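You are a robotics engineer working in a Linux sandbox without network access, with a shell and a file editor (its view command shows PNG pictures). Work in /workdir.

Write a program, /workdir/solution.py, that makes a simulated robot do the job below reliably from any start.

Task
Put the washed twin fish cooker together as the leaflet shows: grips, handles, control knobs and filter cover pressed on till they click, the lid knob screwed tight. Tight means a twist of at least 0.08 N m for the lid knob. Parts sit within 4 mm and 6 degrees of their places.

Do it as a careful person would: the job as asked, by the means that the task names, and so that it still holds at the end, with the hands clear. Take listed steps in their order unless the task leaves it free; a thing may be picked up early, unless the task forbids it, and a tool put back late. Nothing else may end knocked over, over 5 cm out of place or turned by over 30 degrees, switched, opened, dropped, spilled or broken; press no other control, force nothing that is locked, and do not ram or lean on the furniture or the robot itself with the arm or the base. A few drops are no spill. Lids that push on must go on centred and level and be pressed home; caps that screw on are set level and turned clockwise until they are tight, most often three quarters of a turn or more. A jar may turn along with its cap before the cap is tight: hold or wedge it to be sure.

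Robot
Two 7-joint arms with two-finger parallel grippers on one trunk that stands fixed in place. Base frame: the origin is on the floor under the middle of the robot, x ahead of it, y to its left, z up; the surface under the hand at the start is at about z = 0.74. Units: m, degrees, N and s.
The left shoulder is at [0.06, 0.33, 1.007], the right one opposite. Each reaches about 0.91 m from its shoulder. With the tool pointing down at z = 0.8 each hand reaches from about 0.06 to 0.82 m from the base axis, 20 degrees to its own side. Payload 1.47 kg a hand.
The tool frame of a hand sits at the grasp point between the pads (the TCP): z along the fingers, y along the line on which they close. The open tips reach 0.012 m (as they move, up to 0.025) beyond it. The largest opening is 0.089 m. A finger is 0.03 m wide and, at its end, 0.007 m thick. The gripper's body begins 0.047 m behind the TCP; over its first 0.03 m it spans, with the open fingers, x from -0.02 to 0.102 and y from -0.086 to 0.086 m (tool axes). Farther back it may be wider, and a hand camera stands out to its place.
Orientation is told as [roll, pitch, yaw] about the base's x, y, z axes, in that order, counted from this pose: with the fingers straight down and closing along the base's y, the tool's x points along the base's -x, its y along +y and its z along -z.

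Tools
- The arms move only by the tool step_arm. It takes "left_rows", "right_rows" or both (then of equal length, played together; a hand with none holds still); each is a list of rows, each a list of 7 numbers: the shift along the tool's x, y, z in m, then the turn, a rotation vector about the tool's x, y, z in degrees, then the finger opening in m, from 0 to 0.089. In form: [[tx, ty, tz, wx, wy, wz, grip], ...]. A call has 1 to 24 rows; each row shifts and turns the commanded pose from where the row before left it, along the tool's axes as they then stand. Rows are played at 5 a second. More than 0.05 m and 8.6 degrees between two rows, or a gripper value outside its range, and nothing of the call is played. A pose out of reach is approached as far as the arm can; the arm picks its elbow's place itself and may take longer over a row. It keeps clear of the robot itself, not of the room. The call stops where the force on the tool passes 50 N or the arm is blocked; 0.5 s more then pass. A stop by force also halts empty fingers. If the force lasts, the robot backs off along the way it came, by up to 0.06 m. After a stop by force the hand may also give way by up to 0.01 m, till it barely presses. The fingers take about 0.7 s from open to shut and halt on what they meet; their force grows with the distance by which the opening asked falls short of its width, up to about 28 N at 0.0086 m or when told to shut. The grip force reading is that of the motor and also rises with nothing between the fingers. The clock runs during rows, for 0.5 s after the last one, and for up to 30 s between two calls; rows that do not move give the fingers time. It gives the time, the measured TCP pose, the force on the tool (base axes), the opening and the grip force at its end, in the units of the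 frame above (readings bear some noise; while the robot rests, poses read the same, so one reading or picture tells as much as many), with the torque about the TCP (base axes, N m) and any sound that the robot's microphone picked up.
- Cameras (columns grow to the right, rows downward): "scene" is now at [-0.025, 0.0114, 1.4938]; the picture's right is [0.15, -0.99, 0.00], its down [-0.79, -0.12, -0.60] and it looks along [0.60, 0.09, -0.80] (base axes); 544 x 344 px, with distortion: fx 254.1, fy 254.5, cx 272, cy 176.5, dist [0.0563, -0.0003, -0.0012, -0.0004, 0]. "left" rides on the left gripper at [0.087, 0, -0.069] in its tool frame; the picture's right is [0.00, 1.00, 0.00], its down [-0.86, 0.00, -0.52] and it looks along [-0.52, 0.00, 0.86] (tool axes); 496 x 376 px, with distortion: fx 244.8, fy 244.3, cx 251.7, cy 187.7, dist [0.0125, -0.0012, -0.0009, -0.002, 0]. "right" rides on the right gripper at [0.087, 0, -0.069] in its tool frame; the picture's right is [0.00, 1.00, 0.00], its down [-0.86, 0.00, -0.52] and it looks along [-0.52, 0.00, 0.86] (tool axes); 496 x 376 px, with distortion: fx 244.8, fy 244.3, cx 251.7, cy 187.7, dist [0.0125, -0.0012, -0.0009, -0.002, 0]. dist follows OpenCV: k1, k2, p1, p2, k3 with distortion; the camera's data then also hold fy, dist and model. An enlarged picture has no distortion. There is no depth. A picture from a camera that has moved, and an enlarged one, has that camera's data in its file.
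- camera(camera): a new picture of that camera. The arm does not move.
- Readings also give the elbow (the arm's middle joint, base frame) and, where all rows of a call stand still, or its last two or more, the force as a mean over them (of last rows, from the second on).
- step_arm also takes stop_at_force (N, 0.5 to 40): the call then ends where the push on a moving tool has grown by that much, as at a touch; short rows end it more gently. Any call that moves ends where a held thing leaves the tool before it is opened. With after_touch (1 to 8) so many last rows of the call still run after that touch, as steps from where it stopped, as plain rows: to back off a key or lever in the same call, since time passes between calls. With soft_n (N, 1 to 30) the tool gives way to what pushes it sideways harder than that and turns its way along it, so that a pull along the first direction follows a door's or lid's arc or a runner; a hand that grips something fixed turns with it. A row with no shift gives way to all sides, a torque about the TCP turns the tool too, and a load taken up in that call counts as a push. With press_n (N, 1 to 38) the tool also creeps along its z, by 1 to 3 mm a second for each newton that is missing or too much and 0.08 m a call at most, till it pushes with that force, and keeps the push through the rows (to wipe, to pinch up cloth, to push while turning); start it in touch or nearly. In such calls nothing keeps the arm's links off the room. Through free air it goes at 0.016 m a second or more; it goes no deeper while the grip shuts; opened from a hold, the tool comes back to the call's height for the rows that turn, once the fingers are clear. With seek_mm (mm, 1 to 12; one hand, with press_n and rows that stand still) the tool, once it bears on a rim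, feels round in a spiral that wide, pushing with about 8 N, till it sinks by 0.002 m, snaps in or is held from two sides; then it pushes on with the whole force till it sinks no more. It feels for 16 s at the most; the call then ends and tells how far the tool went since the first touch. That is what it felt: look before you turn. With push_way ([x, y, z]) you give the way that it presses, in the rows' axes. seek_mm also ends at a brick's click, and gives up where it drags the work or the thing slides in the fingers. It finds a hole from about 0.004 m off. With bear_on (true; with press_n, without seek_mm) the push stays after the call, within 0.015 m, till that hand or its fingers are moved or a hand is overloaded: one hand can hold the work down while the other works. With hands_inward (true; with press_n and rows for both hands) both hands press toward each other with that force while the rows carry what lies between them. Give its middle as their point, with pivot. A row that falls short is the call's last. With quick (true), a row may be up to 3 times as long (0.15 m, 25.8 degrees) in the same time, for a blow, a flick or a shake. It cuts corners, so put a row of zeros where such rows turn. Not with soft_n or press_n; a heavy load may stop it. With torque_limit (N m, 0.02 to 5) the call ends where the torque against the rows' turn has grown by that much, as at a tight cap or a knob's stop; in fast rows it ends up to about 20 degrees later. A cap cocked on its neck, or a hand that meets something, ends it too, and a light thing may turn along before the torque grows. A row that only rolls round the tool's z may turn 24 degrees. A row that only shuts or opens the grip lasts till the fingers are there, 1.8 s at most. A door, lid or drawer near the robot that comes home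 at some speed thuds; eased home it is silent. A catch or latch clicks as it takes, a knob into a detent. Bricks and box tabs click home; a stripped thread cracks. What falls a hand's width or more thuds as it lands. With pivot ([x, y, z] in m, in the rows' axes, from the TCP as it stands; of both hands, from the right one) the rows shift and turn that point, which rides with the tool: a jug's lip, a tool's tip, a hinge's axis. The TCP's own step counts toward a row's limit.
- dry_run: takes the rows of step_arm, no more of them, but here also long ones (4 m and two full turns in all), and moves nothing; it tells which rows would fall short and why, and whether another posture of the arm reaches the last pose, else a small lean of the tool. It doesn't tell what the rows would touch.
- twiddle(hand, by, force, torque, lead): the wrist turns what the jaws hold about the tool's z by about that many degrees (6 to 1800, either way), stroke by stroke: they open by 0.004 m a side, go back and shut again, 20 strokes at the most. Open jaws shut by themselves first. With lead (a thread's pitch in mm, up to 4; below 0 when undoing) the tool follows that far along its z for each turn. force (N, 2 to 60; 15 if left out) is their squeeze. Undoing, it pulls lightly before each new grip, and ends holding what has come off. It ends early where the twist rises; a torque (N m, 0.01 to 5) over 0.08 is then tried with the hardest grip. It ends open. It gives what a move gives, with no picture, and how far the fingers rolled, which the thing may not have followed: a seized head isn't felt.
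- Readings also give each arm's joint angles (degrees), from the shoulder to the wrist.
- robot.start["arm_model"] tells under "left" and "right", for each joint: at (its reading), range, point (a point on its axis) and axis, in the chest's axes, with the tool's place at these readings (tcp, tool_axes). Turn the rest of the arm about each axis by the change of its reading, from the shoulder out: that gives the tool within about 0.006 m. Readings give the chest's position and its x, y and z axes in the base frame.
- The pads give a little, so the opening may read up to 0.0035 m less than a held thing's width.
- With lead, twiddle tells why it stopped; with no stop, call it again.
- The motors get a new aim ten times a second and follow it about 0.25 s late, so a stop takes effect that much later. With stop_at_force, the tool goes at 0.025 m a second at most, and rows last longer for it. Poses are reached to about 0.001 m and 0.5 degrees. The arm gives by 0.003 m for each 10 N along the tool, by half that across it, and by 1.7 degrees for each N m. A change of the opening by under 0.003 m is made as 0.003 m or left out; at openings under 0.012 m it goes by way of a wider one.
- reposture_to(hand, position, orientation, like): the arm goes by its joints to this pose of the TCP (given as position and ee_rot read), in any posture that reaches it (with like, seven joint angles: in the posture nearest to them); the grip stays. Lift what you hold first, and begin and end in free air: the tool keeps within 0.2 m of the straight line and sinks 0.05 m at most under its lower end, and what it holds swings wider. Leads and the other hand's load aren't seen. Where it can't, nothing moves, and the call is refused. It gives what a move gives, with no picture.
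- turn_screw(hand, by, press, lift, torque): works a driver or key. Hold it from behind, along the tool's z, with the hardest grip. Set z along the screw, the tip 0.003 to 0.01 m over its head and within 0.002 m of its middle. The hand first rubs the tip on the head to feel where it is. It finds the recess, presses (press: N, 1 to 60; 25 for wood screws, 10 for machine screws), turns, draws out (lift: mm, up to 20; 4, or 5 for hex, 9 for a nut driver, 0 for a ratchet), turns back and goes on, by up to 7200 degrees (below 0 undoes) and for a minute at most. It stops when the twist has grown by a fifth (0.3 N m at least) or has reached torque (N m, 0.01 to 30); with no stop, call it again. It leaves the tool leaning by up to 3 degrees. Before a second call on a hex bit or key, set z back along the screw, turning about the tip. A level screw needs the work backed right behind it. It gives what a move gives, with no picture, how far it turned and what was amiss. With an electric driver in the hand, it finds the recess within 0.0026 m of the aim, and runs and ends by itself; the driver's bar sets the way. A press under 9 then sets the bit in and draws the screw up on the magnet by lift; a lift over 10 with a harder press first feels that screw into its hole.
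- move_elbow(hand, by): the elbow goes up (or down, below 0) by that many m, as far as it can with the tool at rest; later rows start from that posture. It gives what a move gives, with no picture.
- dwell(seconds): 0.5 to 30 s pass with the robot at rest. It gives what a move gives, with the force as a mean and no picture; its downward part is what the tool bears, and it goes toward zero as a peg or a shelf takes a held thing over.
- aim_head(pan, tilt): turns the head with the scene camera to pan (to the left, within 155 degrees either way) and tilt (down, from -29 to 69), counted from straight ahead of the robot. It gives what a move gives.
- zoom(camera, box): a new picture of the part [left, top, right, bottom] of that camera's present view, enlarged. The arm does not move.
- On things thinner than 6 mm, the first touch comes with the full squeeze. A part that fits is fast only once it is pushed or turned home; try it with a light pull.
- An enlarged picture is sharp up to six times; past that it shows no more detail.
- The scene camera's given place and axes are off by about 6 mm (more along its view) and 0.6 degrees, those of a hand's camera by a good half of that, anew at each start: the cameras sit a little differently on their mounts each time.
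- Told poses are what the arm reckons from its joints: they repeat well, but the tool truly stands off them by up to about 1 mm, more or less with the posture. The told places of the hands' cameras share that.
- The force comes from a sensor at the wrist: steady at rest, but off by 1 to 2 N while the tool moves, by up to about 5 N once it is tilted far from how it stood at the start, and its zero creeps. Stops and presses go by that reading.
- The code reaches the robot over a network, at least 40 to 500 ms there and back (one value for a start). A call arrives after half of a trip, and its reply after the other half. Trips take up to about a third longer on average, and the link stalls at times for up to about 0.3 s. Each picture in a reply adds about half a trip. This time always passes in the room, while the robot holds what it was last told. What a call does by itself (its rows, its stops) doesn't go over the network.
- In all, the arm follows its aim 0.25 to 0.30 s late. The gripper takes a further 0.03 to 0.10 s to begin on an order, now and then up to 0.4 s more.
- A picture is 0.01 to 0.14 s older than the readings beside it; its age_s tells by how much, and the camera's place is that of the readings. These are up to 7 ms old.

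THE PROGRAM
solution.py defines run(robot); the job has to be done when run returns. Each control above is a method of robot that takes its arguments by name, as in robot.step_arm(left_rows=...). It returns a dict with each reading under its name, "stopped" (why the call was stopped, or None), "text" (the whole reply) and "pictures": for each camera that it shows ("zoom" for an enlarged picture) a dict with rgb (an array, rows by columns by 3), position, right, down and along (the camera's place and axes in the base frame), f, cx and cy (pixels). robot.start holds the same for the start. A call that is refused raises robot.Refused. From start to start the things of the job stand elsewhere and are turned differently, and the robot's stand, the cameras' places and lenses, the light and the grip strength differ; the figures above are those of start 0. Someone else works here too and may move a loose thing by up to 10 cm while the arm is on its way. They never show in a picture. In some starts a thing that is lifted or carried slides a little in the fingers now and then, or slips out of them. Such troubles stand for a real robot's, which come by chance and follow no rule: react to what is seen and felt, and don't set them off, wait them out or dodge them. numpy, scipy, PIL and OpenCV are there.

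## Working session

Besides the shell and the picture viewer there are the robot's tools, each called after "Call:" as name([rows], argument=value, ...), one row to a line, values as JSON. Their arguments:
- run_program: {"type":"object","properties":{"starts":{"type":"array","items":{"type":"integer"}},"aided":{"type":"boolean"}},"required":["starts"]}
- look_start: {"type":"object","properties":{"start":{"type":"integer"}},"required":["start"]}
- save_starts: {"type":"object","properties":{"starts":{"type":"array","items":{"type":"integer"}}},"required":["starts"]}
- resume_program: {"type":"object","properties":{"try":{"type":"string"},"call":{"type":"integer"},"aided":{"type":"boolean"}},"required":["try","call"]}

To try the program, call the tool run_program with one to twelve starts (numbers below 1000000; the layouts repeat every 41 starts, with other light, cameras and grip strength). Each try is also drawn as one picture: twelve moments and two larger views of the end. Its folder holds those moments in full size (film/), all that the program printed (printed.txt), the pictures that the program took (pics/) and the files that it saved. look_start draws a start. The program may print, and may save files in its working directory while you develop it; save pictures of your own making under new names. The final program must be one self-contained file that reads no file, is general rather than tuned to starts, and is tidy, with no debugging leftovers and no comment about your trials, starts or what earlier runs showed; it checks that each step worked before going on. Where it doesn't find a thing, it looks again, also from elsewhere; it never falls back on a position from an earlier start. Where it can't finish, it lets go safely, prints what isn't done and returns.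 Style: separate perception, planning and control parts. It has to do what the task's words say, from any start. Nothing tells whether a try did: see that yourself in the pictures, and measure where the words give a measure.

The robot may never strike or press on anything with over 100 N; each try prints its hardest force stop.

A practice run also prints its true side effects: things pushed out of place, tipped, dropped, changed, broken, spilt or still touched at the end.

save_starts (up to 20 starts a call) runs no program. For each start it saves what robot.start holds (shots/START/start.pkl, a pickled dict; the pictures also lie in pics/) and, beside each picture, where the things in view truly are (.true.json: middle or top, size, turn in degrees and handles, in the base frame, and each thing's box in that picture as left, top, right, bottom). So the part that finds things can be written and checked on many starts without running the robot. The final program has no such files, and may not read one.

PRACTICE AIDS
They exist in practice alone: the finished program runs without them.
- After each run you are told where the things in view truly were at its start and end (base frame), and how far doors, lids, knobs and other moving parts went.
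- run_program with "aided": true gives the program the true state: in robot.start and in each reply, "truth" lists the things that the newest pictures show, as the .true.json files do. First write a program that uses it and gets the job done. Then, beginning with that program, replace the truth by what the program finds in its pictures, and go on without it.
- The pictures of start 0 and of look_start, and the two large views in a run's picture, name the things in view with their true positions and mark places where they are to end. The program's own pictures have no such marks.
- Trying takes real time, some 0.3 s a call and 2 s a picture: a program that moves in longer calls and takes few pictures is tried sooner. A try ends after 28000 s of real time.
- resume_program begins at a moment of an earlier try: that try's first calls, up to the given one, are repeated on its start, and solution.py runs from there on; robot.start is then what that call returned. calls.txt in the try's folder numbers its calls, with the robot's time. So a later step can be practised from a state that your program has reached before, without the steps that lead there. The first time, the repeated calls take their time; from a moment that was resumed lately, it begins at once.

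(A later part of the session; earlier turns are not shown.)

```bash
cd /workdir && cat src/i_job.py
```

```text
# ======================================================================================
# The job
# ======================================================================================


class Crew:
    """The two hands, what is known of the room, and moves along planned routes."""

    def __init__(self, robot):
        self.link, self.scene = Link(robot), Scene()
        self.left = Hand(self.link, "left", (0, 15, -15), (0.41, 0.29, 0.15), 20)
        self.right = Hand(self.link, "right", (30, 44, 17), (0.44, 0.09, 0.55), 90)
        self.planner = Planner(self.scene, [self.left, self.right])

    def route(self, hand, goal):
        router = self.planner.router(hand)
        ways = ([router.skimming] if hand.load and not hand.load.kind.stand else []) + [router.route, router.detour]
        legs = next(filter(None, (way(hand.joints, hand.pose, goal) for way in ways)), None)
        if not legs:
            raise Setback(f"the {hand.side} hand has no safe route")
        return legs

    def go(self, hand, goal):
        hand.travel(self.route(hand, goal))

    def try_to_reach(self, hand, goal, room):
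        """Goes to a pose if there is that much room around it and a plain route to it. Tells whether it did."""
        router = self.planner.router(hand)
        legs = router.clearance(goal, room + 0.01)[0] > room and router.route(hand.joints, hand.pose, goal)
        if legs:
            hand.travel(legs)
        return bool(legs)

    def carry(self, hand, goal):
        """Takes a load to the goal, and feels its way down."""
        *before, descent = self.route(hand, goal)
        hand.travel(before)
        if hand.follow(descent.tools, GENTLE, stop_at_force=6):
            raise Setback(f"the {hand.load.kind.name} met something on its way down")

    def park(self, hand):
        """Takes a hand home. One that is hemmed in feels its way up first."""
        if alike(hand.pose, hand.home, 0.01, 5):
            return
        try:
            self.go(hand, hand.home)
        except Setback:
            hand.move(raised(hand.pose, 0.1), GENTLE, stop_at_force=4)
            self.go(hand, hand.home)

    def make_way_for(self, hand):
        self.park(self.planner.other(hand))


class Lookout:
    """Takes the cameras to where they can see, and keeps the scene up to date.

    The guard can't be seen under the lid. If both baskets slide there, it counts as jolted along with them.
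    """

    EYES = {"right": [(0.70, -0.04), (0.68, -0.30), (0.42, -0.26)],
            "left": [(0.42, 0.04), (0.62, 0.25), (0.38, 0.50), (0.60, 0.64), (0.44, 0.78)]}
    EYE_HEIGHT, JOLT = 1.19, 2.8 * MM
    AREA = (0.1, -0.65), (1.0, 1.05)

    def __init__(self, crew):
        self.crew, self.scene = crew, crew.scene
        self.hunted, self.jolted = set(), False

    def head_view(self, picture=None):
        picture = picture or self.crew.link.picture("scene")
        return View(picture, Camera(picture, np.eye(4)), np.eye(4))

    def find_table(self):
        views = [self.head_view(self.crew.link.readings["pictures"]["scene"])]
        for pan in (0, -20, 20, 0):
            if self.scene.find_table(views):
                return
            self.crew.link.call("aim_head", pan=pan, tilt=50)
            views.append(self.head_view())
        raise Setback("the table can't be made out")

    def put_eye(self, hand, eye):
        """Takes the hand's camera to a point or near it, looking down. Tells whether it can get there.

        Where the point is too near the shoulder, the camera looks back from farther out.
        """
        aside, out = np.array([0, -np.sign(eye[1]), 0]), -hand.inward(eye)
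        for shift, rise, lean in ((0, 0, 28), (0.05 * aside, 0, 28), (0, 0.06, 28), (0.1 * aside, 0, 28), (0.04 * aside, 0.12, 28),
                                  (0.16 * aside, 0, 28), (0.09 * out, 0.06, 10), (0.16 * out, 0.06, 0)):
            point = eye + shift + min(rise, max(self.EYE_HEIGHT - eye[2], 0)) * UP
            tool = hand.arm.facing_out(point, lean)
            if self.crew.try_to_reach(hand, shifted(tool, point - apply(tool, hand.camera.pose[:3, 3])), 0.03):
                return True
        return False

    def view_from(self, hand, eye, points):
        """A whole view straight down from a point and one that is enlarged to the points, if the camera can get there."""
        return [hand.look(), hand.look(points)] if self.put_eye(hand, eye) else []

    def sweep(self, shift=(0, 0, 0)):
        """Views of the whole table."""
        views = []
        for hand in (self.crew.right, self.crew.left):
            self.crew.make_way_for(hand)
            for eye in np.array([(*place, self.EYE_HEIGHT) for place in self.EYES[hand.side]]) + shift:
                views += self.view_from(hand, eye, [(eye[0] + x, eye[1], TABLE_TOP) for x in (-0.19, 0.19)])
        return views

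    def survey(self):
        """Finds everything on the table and calibrates the hands' cameras on it."""
        scene, views = self.scene, []
        self.find_table()
        for shift, least in (((0, 0, 0), 0.41), ((-0.05, 0.06, -0.06), 0.35), ((0.04, 0.1, -0.04), Scene.SHOWS)):
            views += self.sweep(shift)
            for hand in self.crew.planner.hands:
                calibrate_on_fingers(hand.camera, [view for view in views if view.camera is hand.camera and view.whole])
            for view in views:
                view.place()
            scene.survey_table([view for view in views if view.whole])
            scene.find(PARTS, views, *self.AREA, 3 * MM, least)
            if all(len(scene.all(kind)) == kind.count for kind in PARTS):
                break
        if not scene.all(HOUSING):
            raise Setback("the housing can't be found")
        overview = [view for view in views if view.whole] + [self.head_view()]
        scene.find([WIDE_MAT, NARROW_MAT], overview, (0, -0.8), (1.1, 1.2), 5 * MM, 0.1)
        scene.find([LEAFLET], overview, (0.55, -0.8), (1.3, 1.2), 5 * MM, 0.1)
        scene.fixtures = [thing for thing in scene.fixtures if thing.kind is not UNSEEN]
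        self.calibrate(views)
        for stand in scene.all(STAND):
            stand.attach(None)

    def calibrate(self, views):
        """Adds views of the housing from all round, and fits the cameras along with the parts."""
        scene, hand, housing = self.scene, self.crew.left, self.scene.all(HOUSING)[0]
        for spin in (-120, -40, 40, 120):
            self.crew.go(hand, hand.arm.facing_out(housing.pose[:3, 3] + 0.26 * UP, 8, spin))
            views.append(hand.look())
        scene.calibrate(views)
        scene.survey_table([view for view in views if view.whole])

    def check_on(self, hand, thing):
        """Looks for a thing from where the hand is, and hunts for it if it doesn't show well there."""
        hunted, views = thing in self.hunted, [hand.look(), hand.look(thing.corners)]
        askew = hunted and tilt_of(thing.pose) > 5
        score = self.scene.confirm(thing, views) if askew else self.scene.refind(thing, views, 0.12)
        if score < (Scene.LIKELY if hunted else Scene.SURE):
            self.hunt(thing)
        elif hunted and not askew:
            self.scene.tell_twins(thing, views)

    def nearest_hand(self, thing):
        """The hand that is best placed to look at a thing, with the other one out of its way."""
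        hand = min(self.crew.planner.hands,
                   key=lambda hand: np.linalg.norm(thing.middle - hand.arm.shoulder) + 0.2 * (hand is self.crew.right))
        self.crew.make_way_for(hand)
        return hand

    def look_round(self, thing, radius):
        """Looks for a thing within a radius from three sides. Returns how well it matches, or None without a view."""
        hand, middle, views = self.nearest_hand(thing), thing.middle, []
        points = np.vstack([thing.corners + (*shift, 0) for shift in circle(radius / 2, count=4)])
        over = middle + (0.2 + 0.6 * radius + np.ptp(thing.boxes) / 3) * UP + 0.03 * hand.inward(middle)
        for shift in circle(0.07, count=3):
            views += self.view_from(hand, over + (*shift, 0), points)
        return self.scene.refind(thing, views, radius, thing.kind is not HOUSING) if views else None

    def inspect(self, thing):
        """Looks at the sides of a fallen thing, for the mark that tells which way up it lies."""
        hand, views = self.nearest_hand(thing), []
        hand.grip(WIDEST)
        for spin in (-135, -45, 45, 135):
            for back, lean in ((0.08, 0), (0.08, 20), (0.16, 10)):
                tool = hand.arm.facing_out(thing.middle, lean, spin) @ pose((0, 0, -back))
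                if self.crew.try_to_reach(hand, tool, 0.02):
                    views.append(hand.look(thing.corners))
                    break
        self.scene.tell_twins(thing, views)

    def hunt(self, thing):
        """Finds a thing that may have fallen or been moved: near where it was, else anywhere on the table."""
        self.hunted.add(thing)
        score = self.look_round(thing, 0.16) or 0.0
        if score < Scene.SURE:
            score = self.scene.refind(thing, self.sweep(), 0.6, thing.kind is not HOUSING)
        close_score = self.look_round(thing, 0.03)
        if (score if close_score is None else close_score) < Scene.LIKELY:
            raise Setback(f"the {thing.kind.name} can't be found")
        if thing.kind.mark:
            self.inspect(thing)

    def oversee(self, hand, thing):
        """Measures the cooker from above, with what lies loose in it and the given part. Returns the views."""
        cooker, views = thing.stack[0], []
        parts = [part for part in self.scene.parts if part.borne_by([cooker])]
        points = np.vstack([part.corners for part in parts])
        over = np.r_[(points.min(0) + points.max(0))[:2] / 2, TABLE_TOP + 0.42]
        inward = hand.inward(over)
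        for back, aside in ((0.04, 0.06), (0.15, -0.06)):
            if self.put_eye(hand, over + back * inward + aside * np.cross(UP, inward)):
                views.append(hand.look(points))
                if thing is not cooker and thing.kind not in BULKY:
                    views.append(hand.look(thing.corners))
        if not self.scene.gauge(cooker, views):
            self.hunt(cooker)
            views = self.view_from(hand, np.r_[cooker.middle[:2], over[2]] + 0.08 * inward, thing.corners)
        covered = any(part.kind in LIDS for part in parts)
        baskets = {part: part.offset for part in parts if part.kind is BASKET}
        for part in sorted(parts, key=lambda part: len(part.stack)):
            if part in thing.stack[1:] or (part.kind in FLOATING and not (covered and part.kind is GUARD)):
                self.scene.gauge(part, views)
        if covered:
            slide = np.mean([(basket.offset - before)[:2, 3] for basket, before in baskets.items()], 0)
            self.jolted |= np.linalg.norm(slide) > self.JOLT
        return views

    def peer_at(self, guard):
        """Measures the guard under the baskets, from over the gaps before and behind them."""
        hand, views = self.crew.left, []
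        for y in (-0.06, 0.06):
            if self.put_eye(hand, apply(guard.base.pose, (0, y, 0.36))):
                views.append(hand.look(guard.corners))
        if self.scene.gauge(guard, views):
            self.scene.scan(guard, views)


class Fitter:
    """Takes the parts to their seats and fastens them."""

    SAG, KNOB_PERCH, THREAD_TURNS, THREAD_PITCH = 2, 1.6 * MM, 2.75, 1.0
    STRADDLE, SQUEEZED = 40 * MM, 47 * MM
    PROBES = np.vstack([np.zeros((2, 2)), circle(1.4, count=6)[[0, 3, 1, 4, 2, 5]]]) * MM

    def __init__(self, crew, lookout):
        self.crew, self.lookout, self.scene, self.planner = crew, lookout, crew.scene, crew.planner
        self.mounted, self.clicked_on, self.fallback = [], [], None
        self.doubted, self.unseated = set(), set()

    def mount(self, step):
        """Does one step of the leaflet, with whichever of the like parts is nearest and gives least trouble."""
        base = [thing for thing in self.scene.all(HOUSING) + self.mounted if thing.kind is step.base][step.which]
        troubles = {thing: 0 for thing in self.scene.all(step.part) if thing not in self.mounted}
        if not troubles:
            raise Setback(f"the {step.part.name} can't be found")
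        if step.part in LIDS:
            self.touch_up(self.right_guard)
        moves, shoulder = 0, self.crew.left.arm.shoulder
        while not any(thing in self.mounted for thing in troubles):
            thing = min(troubles, key=lambda thing: np.linalg.norm(thing.middle - shoulder) + troubles[thing] // 2)
            if moves > 9:
                raise Setback(f"the {thing.kind.name} doesn't get to its seat")
            try:
                moves += self.advance(thing, step, base, moves < 2)
            except Setback:
                troubles[thing] += 1
                self.recover()
                if sum(troubles.values()) > 7:
                    raise
                self.look_again(thing, base)
        self.touch_up(self.true_up)

    def touch_up(self, correction):
        """Makes a correction that the job can go on without."""
        try:
            correction()
        except Setback:
            self.recover()

    def lift_lid(self):
        """Takes the finished lid off the pot, as one part from now on, and lays it on the table."""
        hand, lid = self.crew.left, next(part for part in self.mounted if part.kind in LIDS)
        pot, seat = lid.base, lid.due
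        self.scene.parts = [part for part in self.scene.parts if part.base is not lid]
        self.mounted, self.clicked_on = ([part for part in parts if not part.borne_by([lid])]
                                         for parts in (self.mounted, self.clicked_on))
        lid.kind, lid.seat = FINISHED_LID, None
        lid.attach(None)
        for _ in range(4):
            try:
                picks = self.planner.picks(hand, lid, grasps_of(lid.kind))
                plan = self.planner.standing(hand, lid, picks, LID_BACK_ON, self.planner.seatings(lid, LID_BACK_ON, seat))
                if plan and self.take(plan, lid):
                    self.put_down(plan, lid)
            except Setback:
                self.recover()
                self.look_again(lid, pot)
            if gap(lid.pose, seat)[0] > 0.2:
                break
        self.lookout.oversee(hand, pot)

    def advance(self, thing, step, base, choosy):
        """Makes one transfer, unless the thing isn't where the plan has it. Returns how much of a move that was."""
        seat = base.pose @ pose(np.array(step.seat) * MM)
        leeway = 0 if thing in self.unseated else 12 * MM
        place = raised(thing.kind.turned_like(thing.pose, seat), -np.clip(thing.pose[2, 3] - seat[2, 3], 0, leeway))
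        if step.joint == RESTS and alike(place, seat, 4 * MM, 5):
            thing.attach(base)
            self.accept(thing, step)
            return 1
        plan = self.planner.transfer(thing, step, seat, choosy)
< truncated lines 304-362 >
...and.width < plan.grasp.width + 3 * MM

    def take(self, plan, thing):
        """Grips the thing. False if it isn't where the plan has it."""
        hand, planned = plan.hand, thing.pose
        hover = plan.grasp.hold @ pose((0, 0, -Planner.HOVER))
        self.crew.make_way_for(hand)
        if hand.pose[2, 3] > 0.95:
            hand.grip(plan.opening)
        self.crew.go(hand, planned @ hover)
        hand.grip(plan.opening)
        self.lookout.check_on(hand, thing)
        if not (alike(thing.pose, planned, 5 * MM, 8) and alike(hand.pose, planned @ hover, 0.01, 5)):
            return False
        hand.move(thing.pose @ hover)
        self.close_on(plan, thing)
        self.fallback = Transfer(hand, plan.grasp, plan.opening, thing.pose)
        self.unseated.discard(thing)
        if plan.grasp.pinch.slant:
            thing.pose = thing.pose @ about_flange(plan.grasp, self.SAG)
            hand.gripped = thing.offset
        return True

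    def close_on(self, plan, thing):
        hand, goal = plan.hand, thing.pose @ plan.grasp.hold
        hand.move(goal, GENTLE, stop_at_force=6)
        if alike(hand.pose, goal, 3 * MM, 3):
            hand.grip(0)
            if self.holds(plan):
                return hand.hold(thing)
            hand.grip(plan.opening)
        thing.failed.append(plan.grasp.hold)
        raise Setback(f"the fingers missed the {thing.kind.name}")

    def check_load(self, plan, *views):
        """Checks that the hand still holds its load, and measures how it sits in the fingers."""
        if not self.holds(plan):
            raise Setback(f"the {plan.hand.load.kind.name} has slipped")
        self.scene.gauge_load(plan.hand, views)

    def release(self, plan, thing, base=None):
        hand = plan.hand
        hand.grip(min(plan.opening, plan.grasp.width + 8 * MM))
        hand.hold(None)
        thing.attach(base)
        hand.back_off(Planner.HOVER)

    def put_down(self, plan, thing):
        hand = plan.hand
        self.crew.carry(hand, raised(plan.place, 0.02) @ inverse(thing.offset))
        self.check_load(plan, hand.look(thing.corners))
        hand.move(raised(plan.place, 0.012) @ inverse(thing.offset), GENTLE, stop_at_force=5)
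        if not hand.move(raised(hand.pose, -0.025), CREEP, stop_at_force=4):
            raise Setback(f"nothing bears the {thing.kind.name}")
        self.release(plan, thing)
        thing.pose = pose((*thing.pose[:2, 3], plan.place[2, 3]), plan.place[:3, :3])
        self.scene.let_fall(thing)
        thing.failed.clear()

    def pass_on(self, plan, thing, step, seat):
        """Passes the thing to the other hand. Returns that hand's transfer."""
        giver, taker, take = plan.hand, self.planner.other(plan.hand), plan.taken_by
        taking = Transfer(taker, take, take.width + 0.012, plan.place)
        self.crew.go(giver, plan.place @ inverse(thing.offset))
        self.check_load(plan, giver.look(thing.corners))
        taker.grip(taking.opening)
        for back in (0.1, Planner.HOVER):
            self.crew.go(taker, thing.pose @ take.hold @ pose((0, 0, -back)))
            view = taker.look(thing.corners)
            view.blockers.append((gripper_boxes(giver.width), giver.pose))
            fit({thing: doubt_at_pads(thing.pose, thing.pose @ take.hold, take.width, (2, 2, 0.2), (1, 1, 2))},
                [view], self.scene.parts, WIDE)
        taker.move(thing.pose @ take.hold @ pose((0, 0, -Planner.HOVER)))
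        self.close_on(taking, thing)
        giver.grip(plan.grasp.width + 0.012)
        giver.hold(None)
        giver.back_off(0.1)
        self.crew.park(giver)
        picks = [(0, take, taking.opening)]
        onward = (self.planner.standing(taker, thing, picks, step, self.planner.seatings(thing, step, seat))
                  or self.planner.staging(taker, thing, picks, np.eye(4), grasps_of(thing.kind)))
        if not onward:
            raise Setback(f"there is no room to stand the {thing.kind.name}")
        self.fallback = onward
        return onward

    def install(self, plan, thing, step, base):
        self.crew.link.clicked = False
        self.bring(plan, thing, step, base)
        (self.sink if plan.grasp.pinch.slant else self.land)(plan, thing, step, base)
        if thing.kind.pointer:
            self.point(plan.hand, thing, base.pose @ thing.seat)
        if step.joint == SCREWS:
            self.screw(plan, thing)
        for force in (24, 28):
            if step.joint == CLICKS and not self.crew.link.clicked:
                plan.hand.press(force)
        self.release(plan, thing, base)
        if step.joint == CLICKS and not self.crew.link.clicked:
            self.push_home(plan, thing, base)
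        self.accept(thing, step)

    def aim(self, plan, thing, base, height):
        """Looks at the held thing and, unless that hides it, at its base.

        Returns the tool's pose that has the thing at a height over its seat, and whether the base is in doubt.
        """
        views, overseen = [plan.hand.look(np.vstack([base.corners, thing.corners]))], base.pose
        if thing.kind.pointer:
            views.append(plan.hand.look(thing.corners))
        self.check_load(plan, *views)
        missed = thing.kind not in BULKY and base.kind is not BASKET and not self.scene.gauge(base, views, False)
        seat, base.pose = base.pose @ thing.seat, overseen
        return raised(seat, height) @ inverse(thing.offset), missed

    def glance(self, plan, thing, base):
        """Measures the base anew, from where the held thing is out of the way."""
        hand, views = plan.hand, []
        start = hand.pose
        for aside in (-0.028, 0.028):
            with contextlib.suppress(Setback):
                self.crew.go(hand, raised(start, 0.06) @ pose((0, aside, 0)))
                views.append(hand.look(base.corners))
                views[-1].blockers.append((thing.boxes, thing.pose))
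        self.scene.gauge(base, views)
        self.crew.carry(hand, start)

    def bring(self, plan, thing, step, base):
        """Carries the thing to just over its seat."""
        hand, height = plan.hand, step.hover + step.drop * MM
        goal = raised(base.pose @ thing.seat, height) @ inverse(thing.offset)
        for _ in range(3):
            *before, descent = self.crew.route(hand, goal)
            hand.travel(before)
            planned, (goal, missed) = goal, self.aim(plan, thing, base, height)
            if missed and thing not in self.doubted:
                self.doubted.add(thing)
                raise Setback(f"the {base.kind.name} isn't where it was")
            if alike(goal, planned, 0.01, 6):
                break
        path = goal @ inverse(planned) @ descent.tools
        hand.move(path[0])
        if hand.follow(path, GENTLE, stop_at_force=6):
            raise Setback(f"the {thing.kind.name} met something on its way in")

    def land(self, plan, thing, step, base):
        """Lines the thing up and lowers it into its seat. A floating base would follow a search, so it is probed."""
        hand, firm = plan.hand, base.kind not in FLOATING
        for number, probe in enumerate(self.PROBES[:4] if firm else self.PROBES):
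            if number % 3 == 1 and thing.kind not in BULKY:
                self.glance(plan, thing, base)
            for _ in range(3):
                goal = shifted(self.aim(plan, thing, base, step.hover + step.drop * MM)[0], (*probe, 0))
                settled = alike(hand.pose, goal, 1.5 * MM, 1)
                hand.move(goal, GENTLE, stop_at_force=6)
                if settled:
                    break
            if self.lower(hand, thing, step, base, 4, firm):
                return
        raise Setback(f"the {thing.kind.name} doesn't go in")

    def sink(self, plan, thing, step, base):
        """Rolls a slanted pinch upright, with the thing partly in its base, and lowers it the rest of the way."""
        hand, place = plan.hand, thing.pose
        holds = place @ rolled_holds(plan.grasp)
        hand.follow(holds, GENTLE)
        thing.pose = place
        if not any(self.lower(hand, thing, step, base, 7, True) for _ in range(3)):
            hand.follow(holds[::-1], GENTLE)
            thing.pose = place
            raise Setback(f"the {thing.kind.name} doesn't go in")

    def lower(self, hand, thing, step, base, force, search):
        """Lowers the thing till it bears. Unless it has passed the entry of its seat, lifts it again and says so."""
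        def height():
            return thing.pose[2, 3] - (base.pose @ thing.seat)[2, 3]

        inside = (step.entry - max(2, 0.35 * (step.entry - step.drop))) * MM
        bears = hand.move(raised(hand.pose, -height() - 0.012), CREEP, stop_at_force=force)
        if search and height() > inside:
            hand.press(8, 0, seek_mm=5)
        if bears and -6 * MM < height() < inside:
            return True
        hand.move(raised(hand.pose, step.hover + step.drop * MM - height()), GENTLE)
        return False

    def point(self, hand, knob, seat):
        """Turns a knob that has landed on its shaft till it points as its seat does."""
        for _ in range(3):
            knob.pose = flat(*knob.pose[:2, 3], seat[2, 3] + self.KNOB_PERCH, yaw_of(knob.pose))
            views = [hand.look(knob.corners)]
            fit({knob: doubt(1, 0.3, 0.1, 0.1)}, views, self.scene.parts, NARROW)
            turn_to_pointer(knob, views, self.scene.parts)
            error = yaw_of(inverse(knob.pose) @ seat)
            if not 1.5 < abs(error) < 20:
                break
            hand.move(about(knob.pose[:3, 3], turn(UP, error)) @ hand.pose, CREEP, stop_at_force=6)

    def true_up(self):
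        """Shifts the parts that lie loose in the cooker to the middles of their seats, as far as they can be gripped."""
        for part in self.mounted:
            group = [part] + [thing for thing in self.clicked_on if thing.base is part]
            for slack in (1.8, 2.5, 2.8) if part.kind in FLOATING else ():
                if all(alike(thing.pose, thing.due, slack * MM, slack) for thing in group):
                    break
                way = None if self.laden(part) else self.planner.regrip(group)
                if way:
                    self.shift(part, *way)
                    self.lookout.oversee(self.crew.left, way[0])

    def laden(self, part):
        """Whether a part that was set on later keeps this one from being shifted."""
        later = self.mounted[self.mounted.index(part) + 1:]
        return part.kind in (POT, GUARD) and any(thing.kind is BASKET for thing in later)

    def shift(self, part, thing, hold, opening):
        """Grips a thing that is the part or is fast on it, and slides it to where it is due."""
        hand = self.crew.left
        hand.grip(opening)
        self.crew.go(hand, thing.pose @ hold @ pose((0, 0, -Planner.HOVER)))
        if not hand.move(thing.pose @ hold, GENTLE, stop_at_force=5):
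            hand.grip(0)
            before = hand.pose
            goal, lift = thing.due @ inverse(thing.pose) @ before, 0 if part.kind is POT else 2 * MM
            hand.follow([raised(before, lift), raised(goal, lift)], CREEP, stop_at_force=9)
            hand.move(goal, CREEP, stop_at_force=9)
            part.pose = hand.pose @ inverse(before) @ part.pose
            hand.grip(opening)
        hand.back_off(Planner.HOVER)

    def right_guard(self):
        """Checks the guard under the baskets. To shift it, the fingers press their inner walls against its handle."""
        guard, baskets = self.scene.all(GUARD)[0], self.scene.all(BASKET)
        for _ in range(3):
            self.lookout.peer_at(guard)
            if alike(guard.pose, guard.due, 2.8 * MM, 2.8):
                break
            with self.scene.without(baskets):
                way = self.planner.regrip([guard])
            if not way:
                break
            before = guard.pose
            self.shift(guard, guard, way[1], self.STRADDLE)
            for basket in baskets:
                squeezed = inverse(before) @ basket.pose
                squeezed[0, 3] = np.sign(squeezed[0, 3]) * self.SQUEEZED
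                basket.pose = guard.pose @ squeezed
            self.lookout.oversee(self.crew.left, guard.base)
            self.true_up()

    def push_home(self, plan, thing, base):
        """Presses a thing that sits on its seat with the fingertips, till it clicks."""
        hand, pinch = plan.hand, plan.grasp.pinch
        top = apply(base.pose @ thing.seat, (np.array(pinch.centre) + pinch.height / 2 * UP) * MM)
        tool = pose(top, hand.pose[:3, :3]) @ pose((0, 0, -tip_reach(0)))
        hand.grip(0)
        hand.move(raised(tool, 0.015))
        hand.move(raised(tool, -0.003), CREEP, stop_at_force=4)
        for force in (28, 36):
            if not self.crew.link.clicked:
                hand.press(force)
        hand.move(raised(tool, Planner.HOVER))
        if not self.crew.link.clicked:
            thing.attach(None)
            raise Setback(f"the {thing.kind.name} doesn't click")

    def screw(self, plan, thing):
        """Turns the thing clockwise till it is tight. If that comes too soon, it has caught askew and is undone."""
        hand, total, tight = plan.hand, 0, False
        hand.press(4)
        for _ in range(4):
            if not tight:
                angle, tight = hand.twiddle(720, 0.13, self.THREAD_PITCH)
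                total += angle
        if not (tight and total > self.THREAD_TURNS * 360):
            hand.twiddle(-min(total + 360, 1800), 0.5, -self.THREAD_PITCH)
            hand.grip(0)
            raise Setback(f"the {thing.kind.name} doesn't get tight on its seat")

    def accept(self, thing, step):
        """Checks that the thing that has been let go sits in its seat, and counts it as mounted."""
        thing.offset = thing.seat = pose(np.array(step.seat) * MM)
        views = self.lookout.oversee(self.crew.left, thing)
        if step.joint == RESTS and not self.scene.sits(thing, views, step.drop * MM):
            thing.attach(None)
            self.unseated.add(thing)
            raise Setback(f"the {thing.kind.name} doesn't sit in its seat")
        self.mounted.append(thing)
        if step.joint == CLICKS:
            self.clicked_on.append(thing)


def run(robot):
    crew = Crew(robot)
    lookout = Lookout(crew)
    fitter = Fitter(crew, lookout)
    try:
        lookout.survey()
        for step in STEPS:
            fitter.mount(step)
        for _ in range(2):
            if lookout.jolted:
                lookout.jolted = False
                fitter.lift_lid()
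                fitter.mount(LID_BACK_ON)
    except (Setback, robot.Refused) as trouble:
        fitter.recover()
        print(f"Stopped: {trouble}. Not mounted:", ", ".join(step.part.name for step in STEPS[len(fitter.mounted):]))
    for hand in (crew.left, crew.right):
        with contextlib.suppress(Setback):
            crew.park(hand)
```

```bash
cd /workdir && sed -n 300,365p src/i_job.py
```

```text
            thing.attach(base)
            self.accept(thing, step)
            return 1
        plan = self.planner.transfer(thing, step, seat, choosy)
        if isinstance(plan, Nudge):
            self.nudge(plan, thing)
            return 1
        thing.seat = inverse(base.pose) @ raised(plan.place, -step.drop * MM)
        if not self.take(plan, thing):
            return 0.3
        if plan.taken_by:
            plan = self.pass_on(plan, thing, step, seat)
        if plan.final:
            self.install(plan, thing, step, base)
        else:
            self.put_down(plan, thing)
        return 1

    def nudge(self, plan, thing):
        """Pushes a thing, no harder than it takes to slide it, and finds it anew."""
        hand = plan.hand
        self.crew.make_way_for(hand)
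        hand.grip(0)
        self.crew.go(hand, raised(plan.start, Planner.HOVER))
        if not hand.move(plan.start, GENTLE, stop_at_force=3):
            hand.move(plan.end, GENTLE, stop_at_force=9 if thing.kind in BULKY else 4)
            thing.pose = shifted(thing.pose, (hand.pose - plan.start)[:3, 3] * (0.8, 0.8, 0))
        hand.move(raised(hand.pose, Planner.HOVER))
        thing.failed.clear()
        self.lookout.hunt(thing)

    def recover(self):
        """Leaves both hands empty, with what they held back where it came from or else on what is below."""
        for hand in self.planner.hands:
            if hand.load and hand.clamps and hand is self.fallback.hand:
                with contextlib.suppress(Setback):
                    self.put_down(self.fallback, hand.load)
            if hand.load and hand.clamps:
                with contextlib.suppress(Setback):
                    hand.move(raised(hand.pose, TABLE_TOP - 0.02 - hand.load.bottom), GENTLE, stop_at_force=4)
            thing, opening = hand.load, hand.width + 0.008
            if thing and hand.clamps:
                opening = max(opening, self.fallback.opening)
            if thing or hand.clamps:
                hand.hold(None)
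                hand.grip(opening)
            if thing:
                self.scene.let_fall(thing)

    def look_again(self, thing, base):
        """Finds the cooker and a loose thing anew."""
        with contextlib.suppress(Setback):
            self.crew.make_way_for(self.crew.left)
            self.lookout.oversee(self.crew.left, base)
        if thing.base is None:
            with contextlib.suppress(Setback):
                self.lookout.hunt(thing)

    @staticmethod
    def holds(plan):
        """Whether the fingers are as far apart as the grasp is wide."""
        least = plan.grasp.pinch.width * MM
        return max(least - 4 * MM, least / 2) < plan.hand.width < plan.grasp.width + 3 * MM

    def take(self, plan, thing):
        """Grips the thing. False if it isn't where the plan has it."""
```

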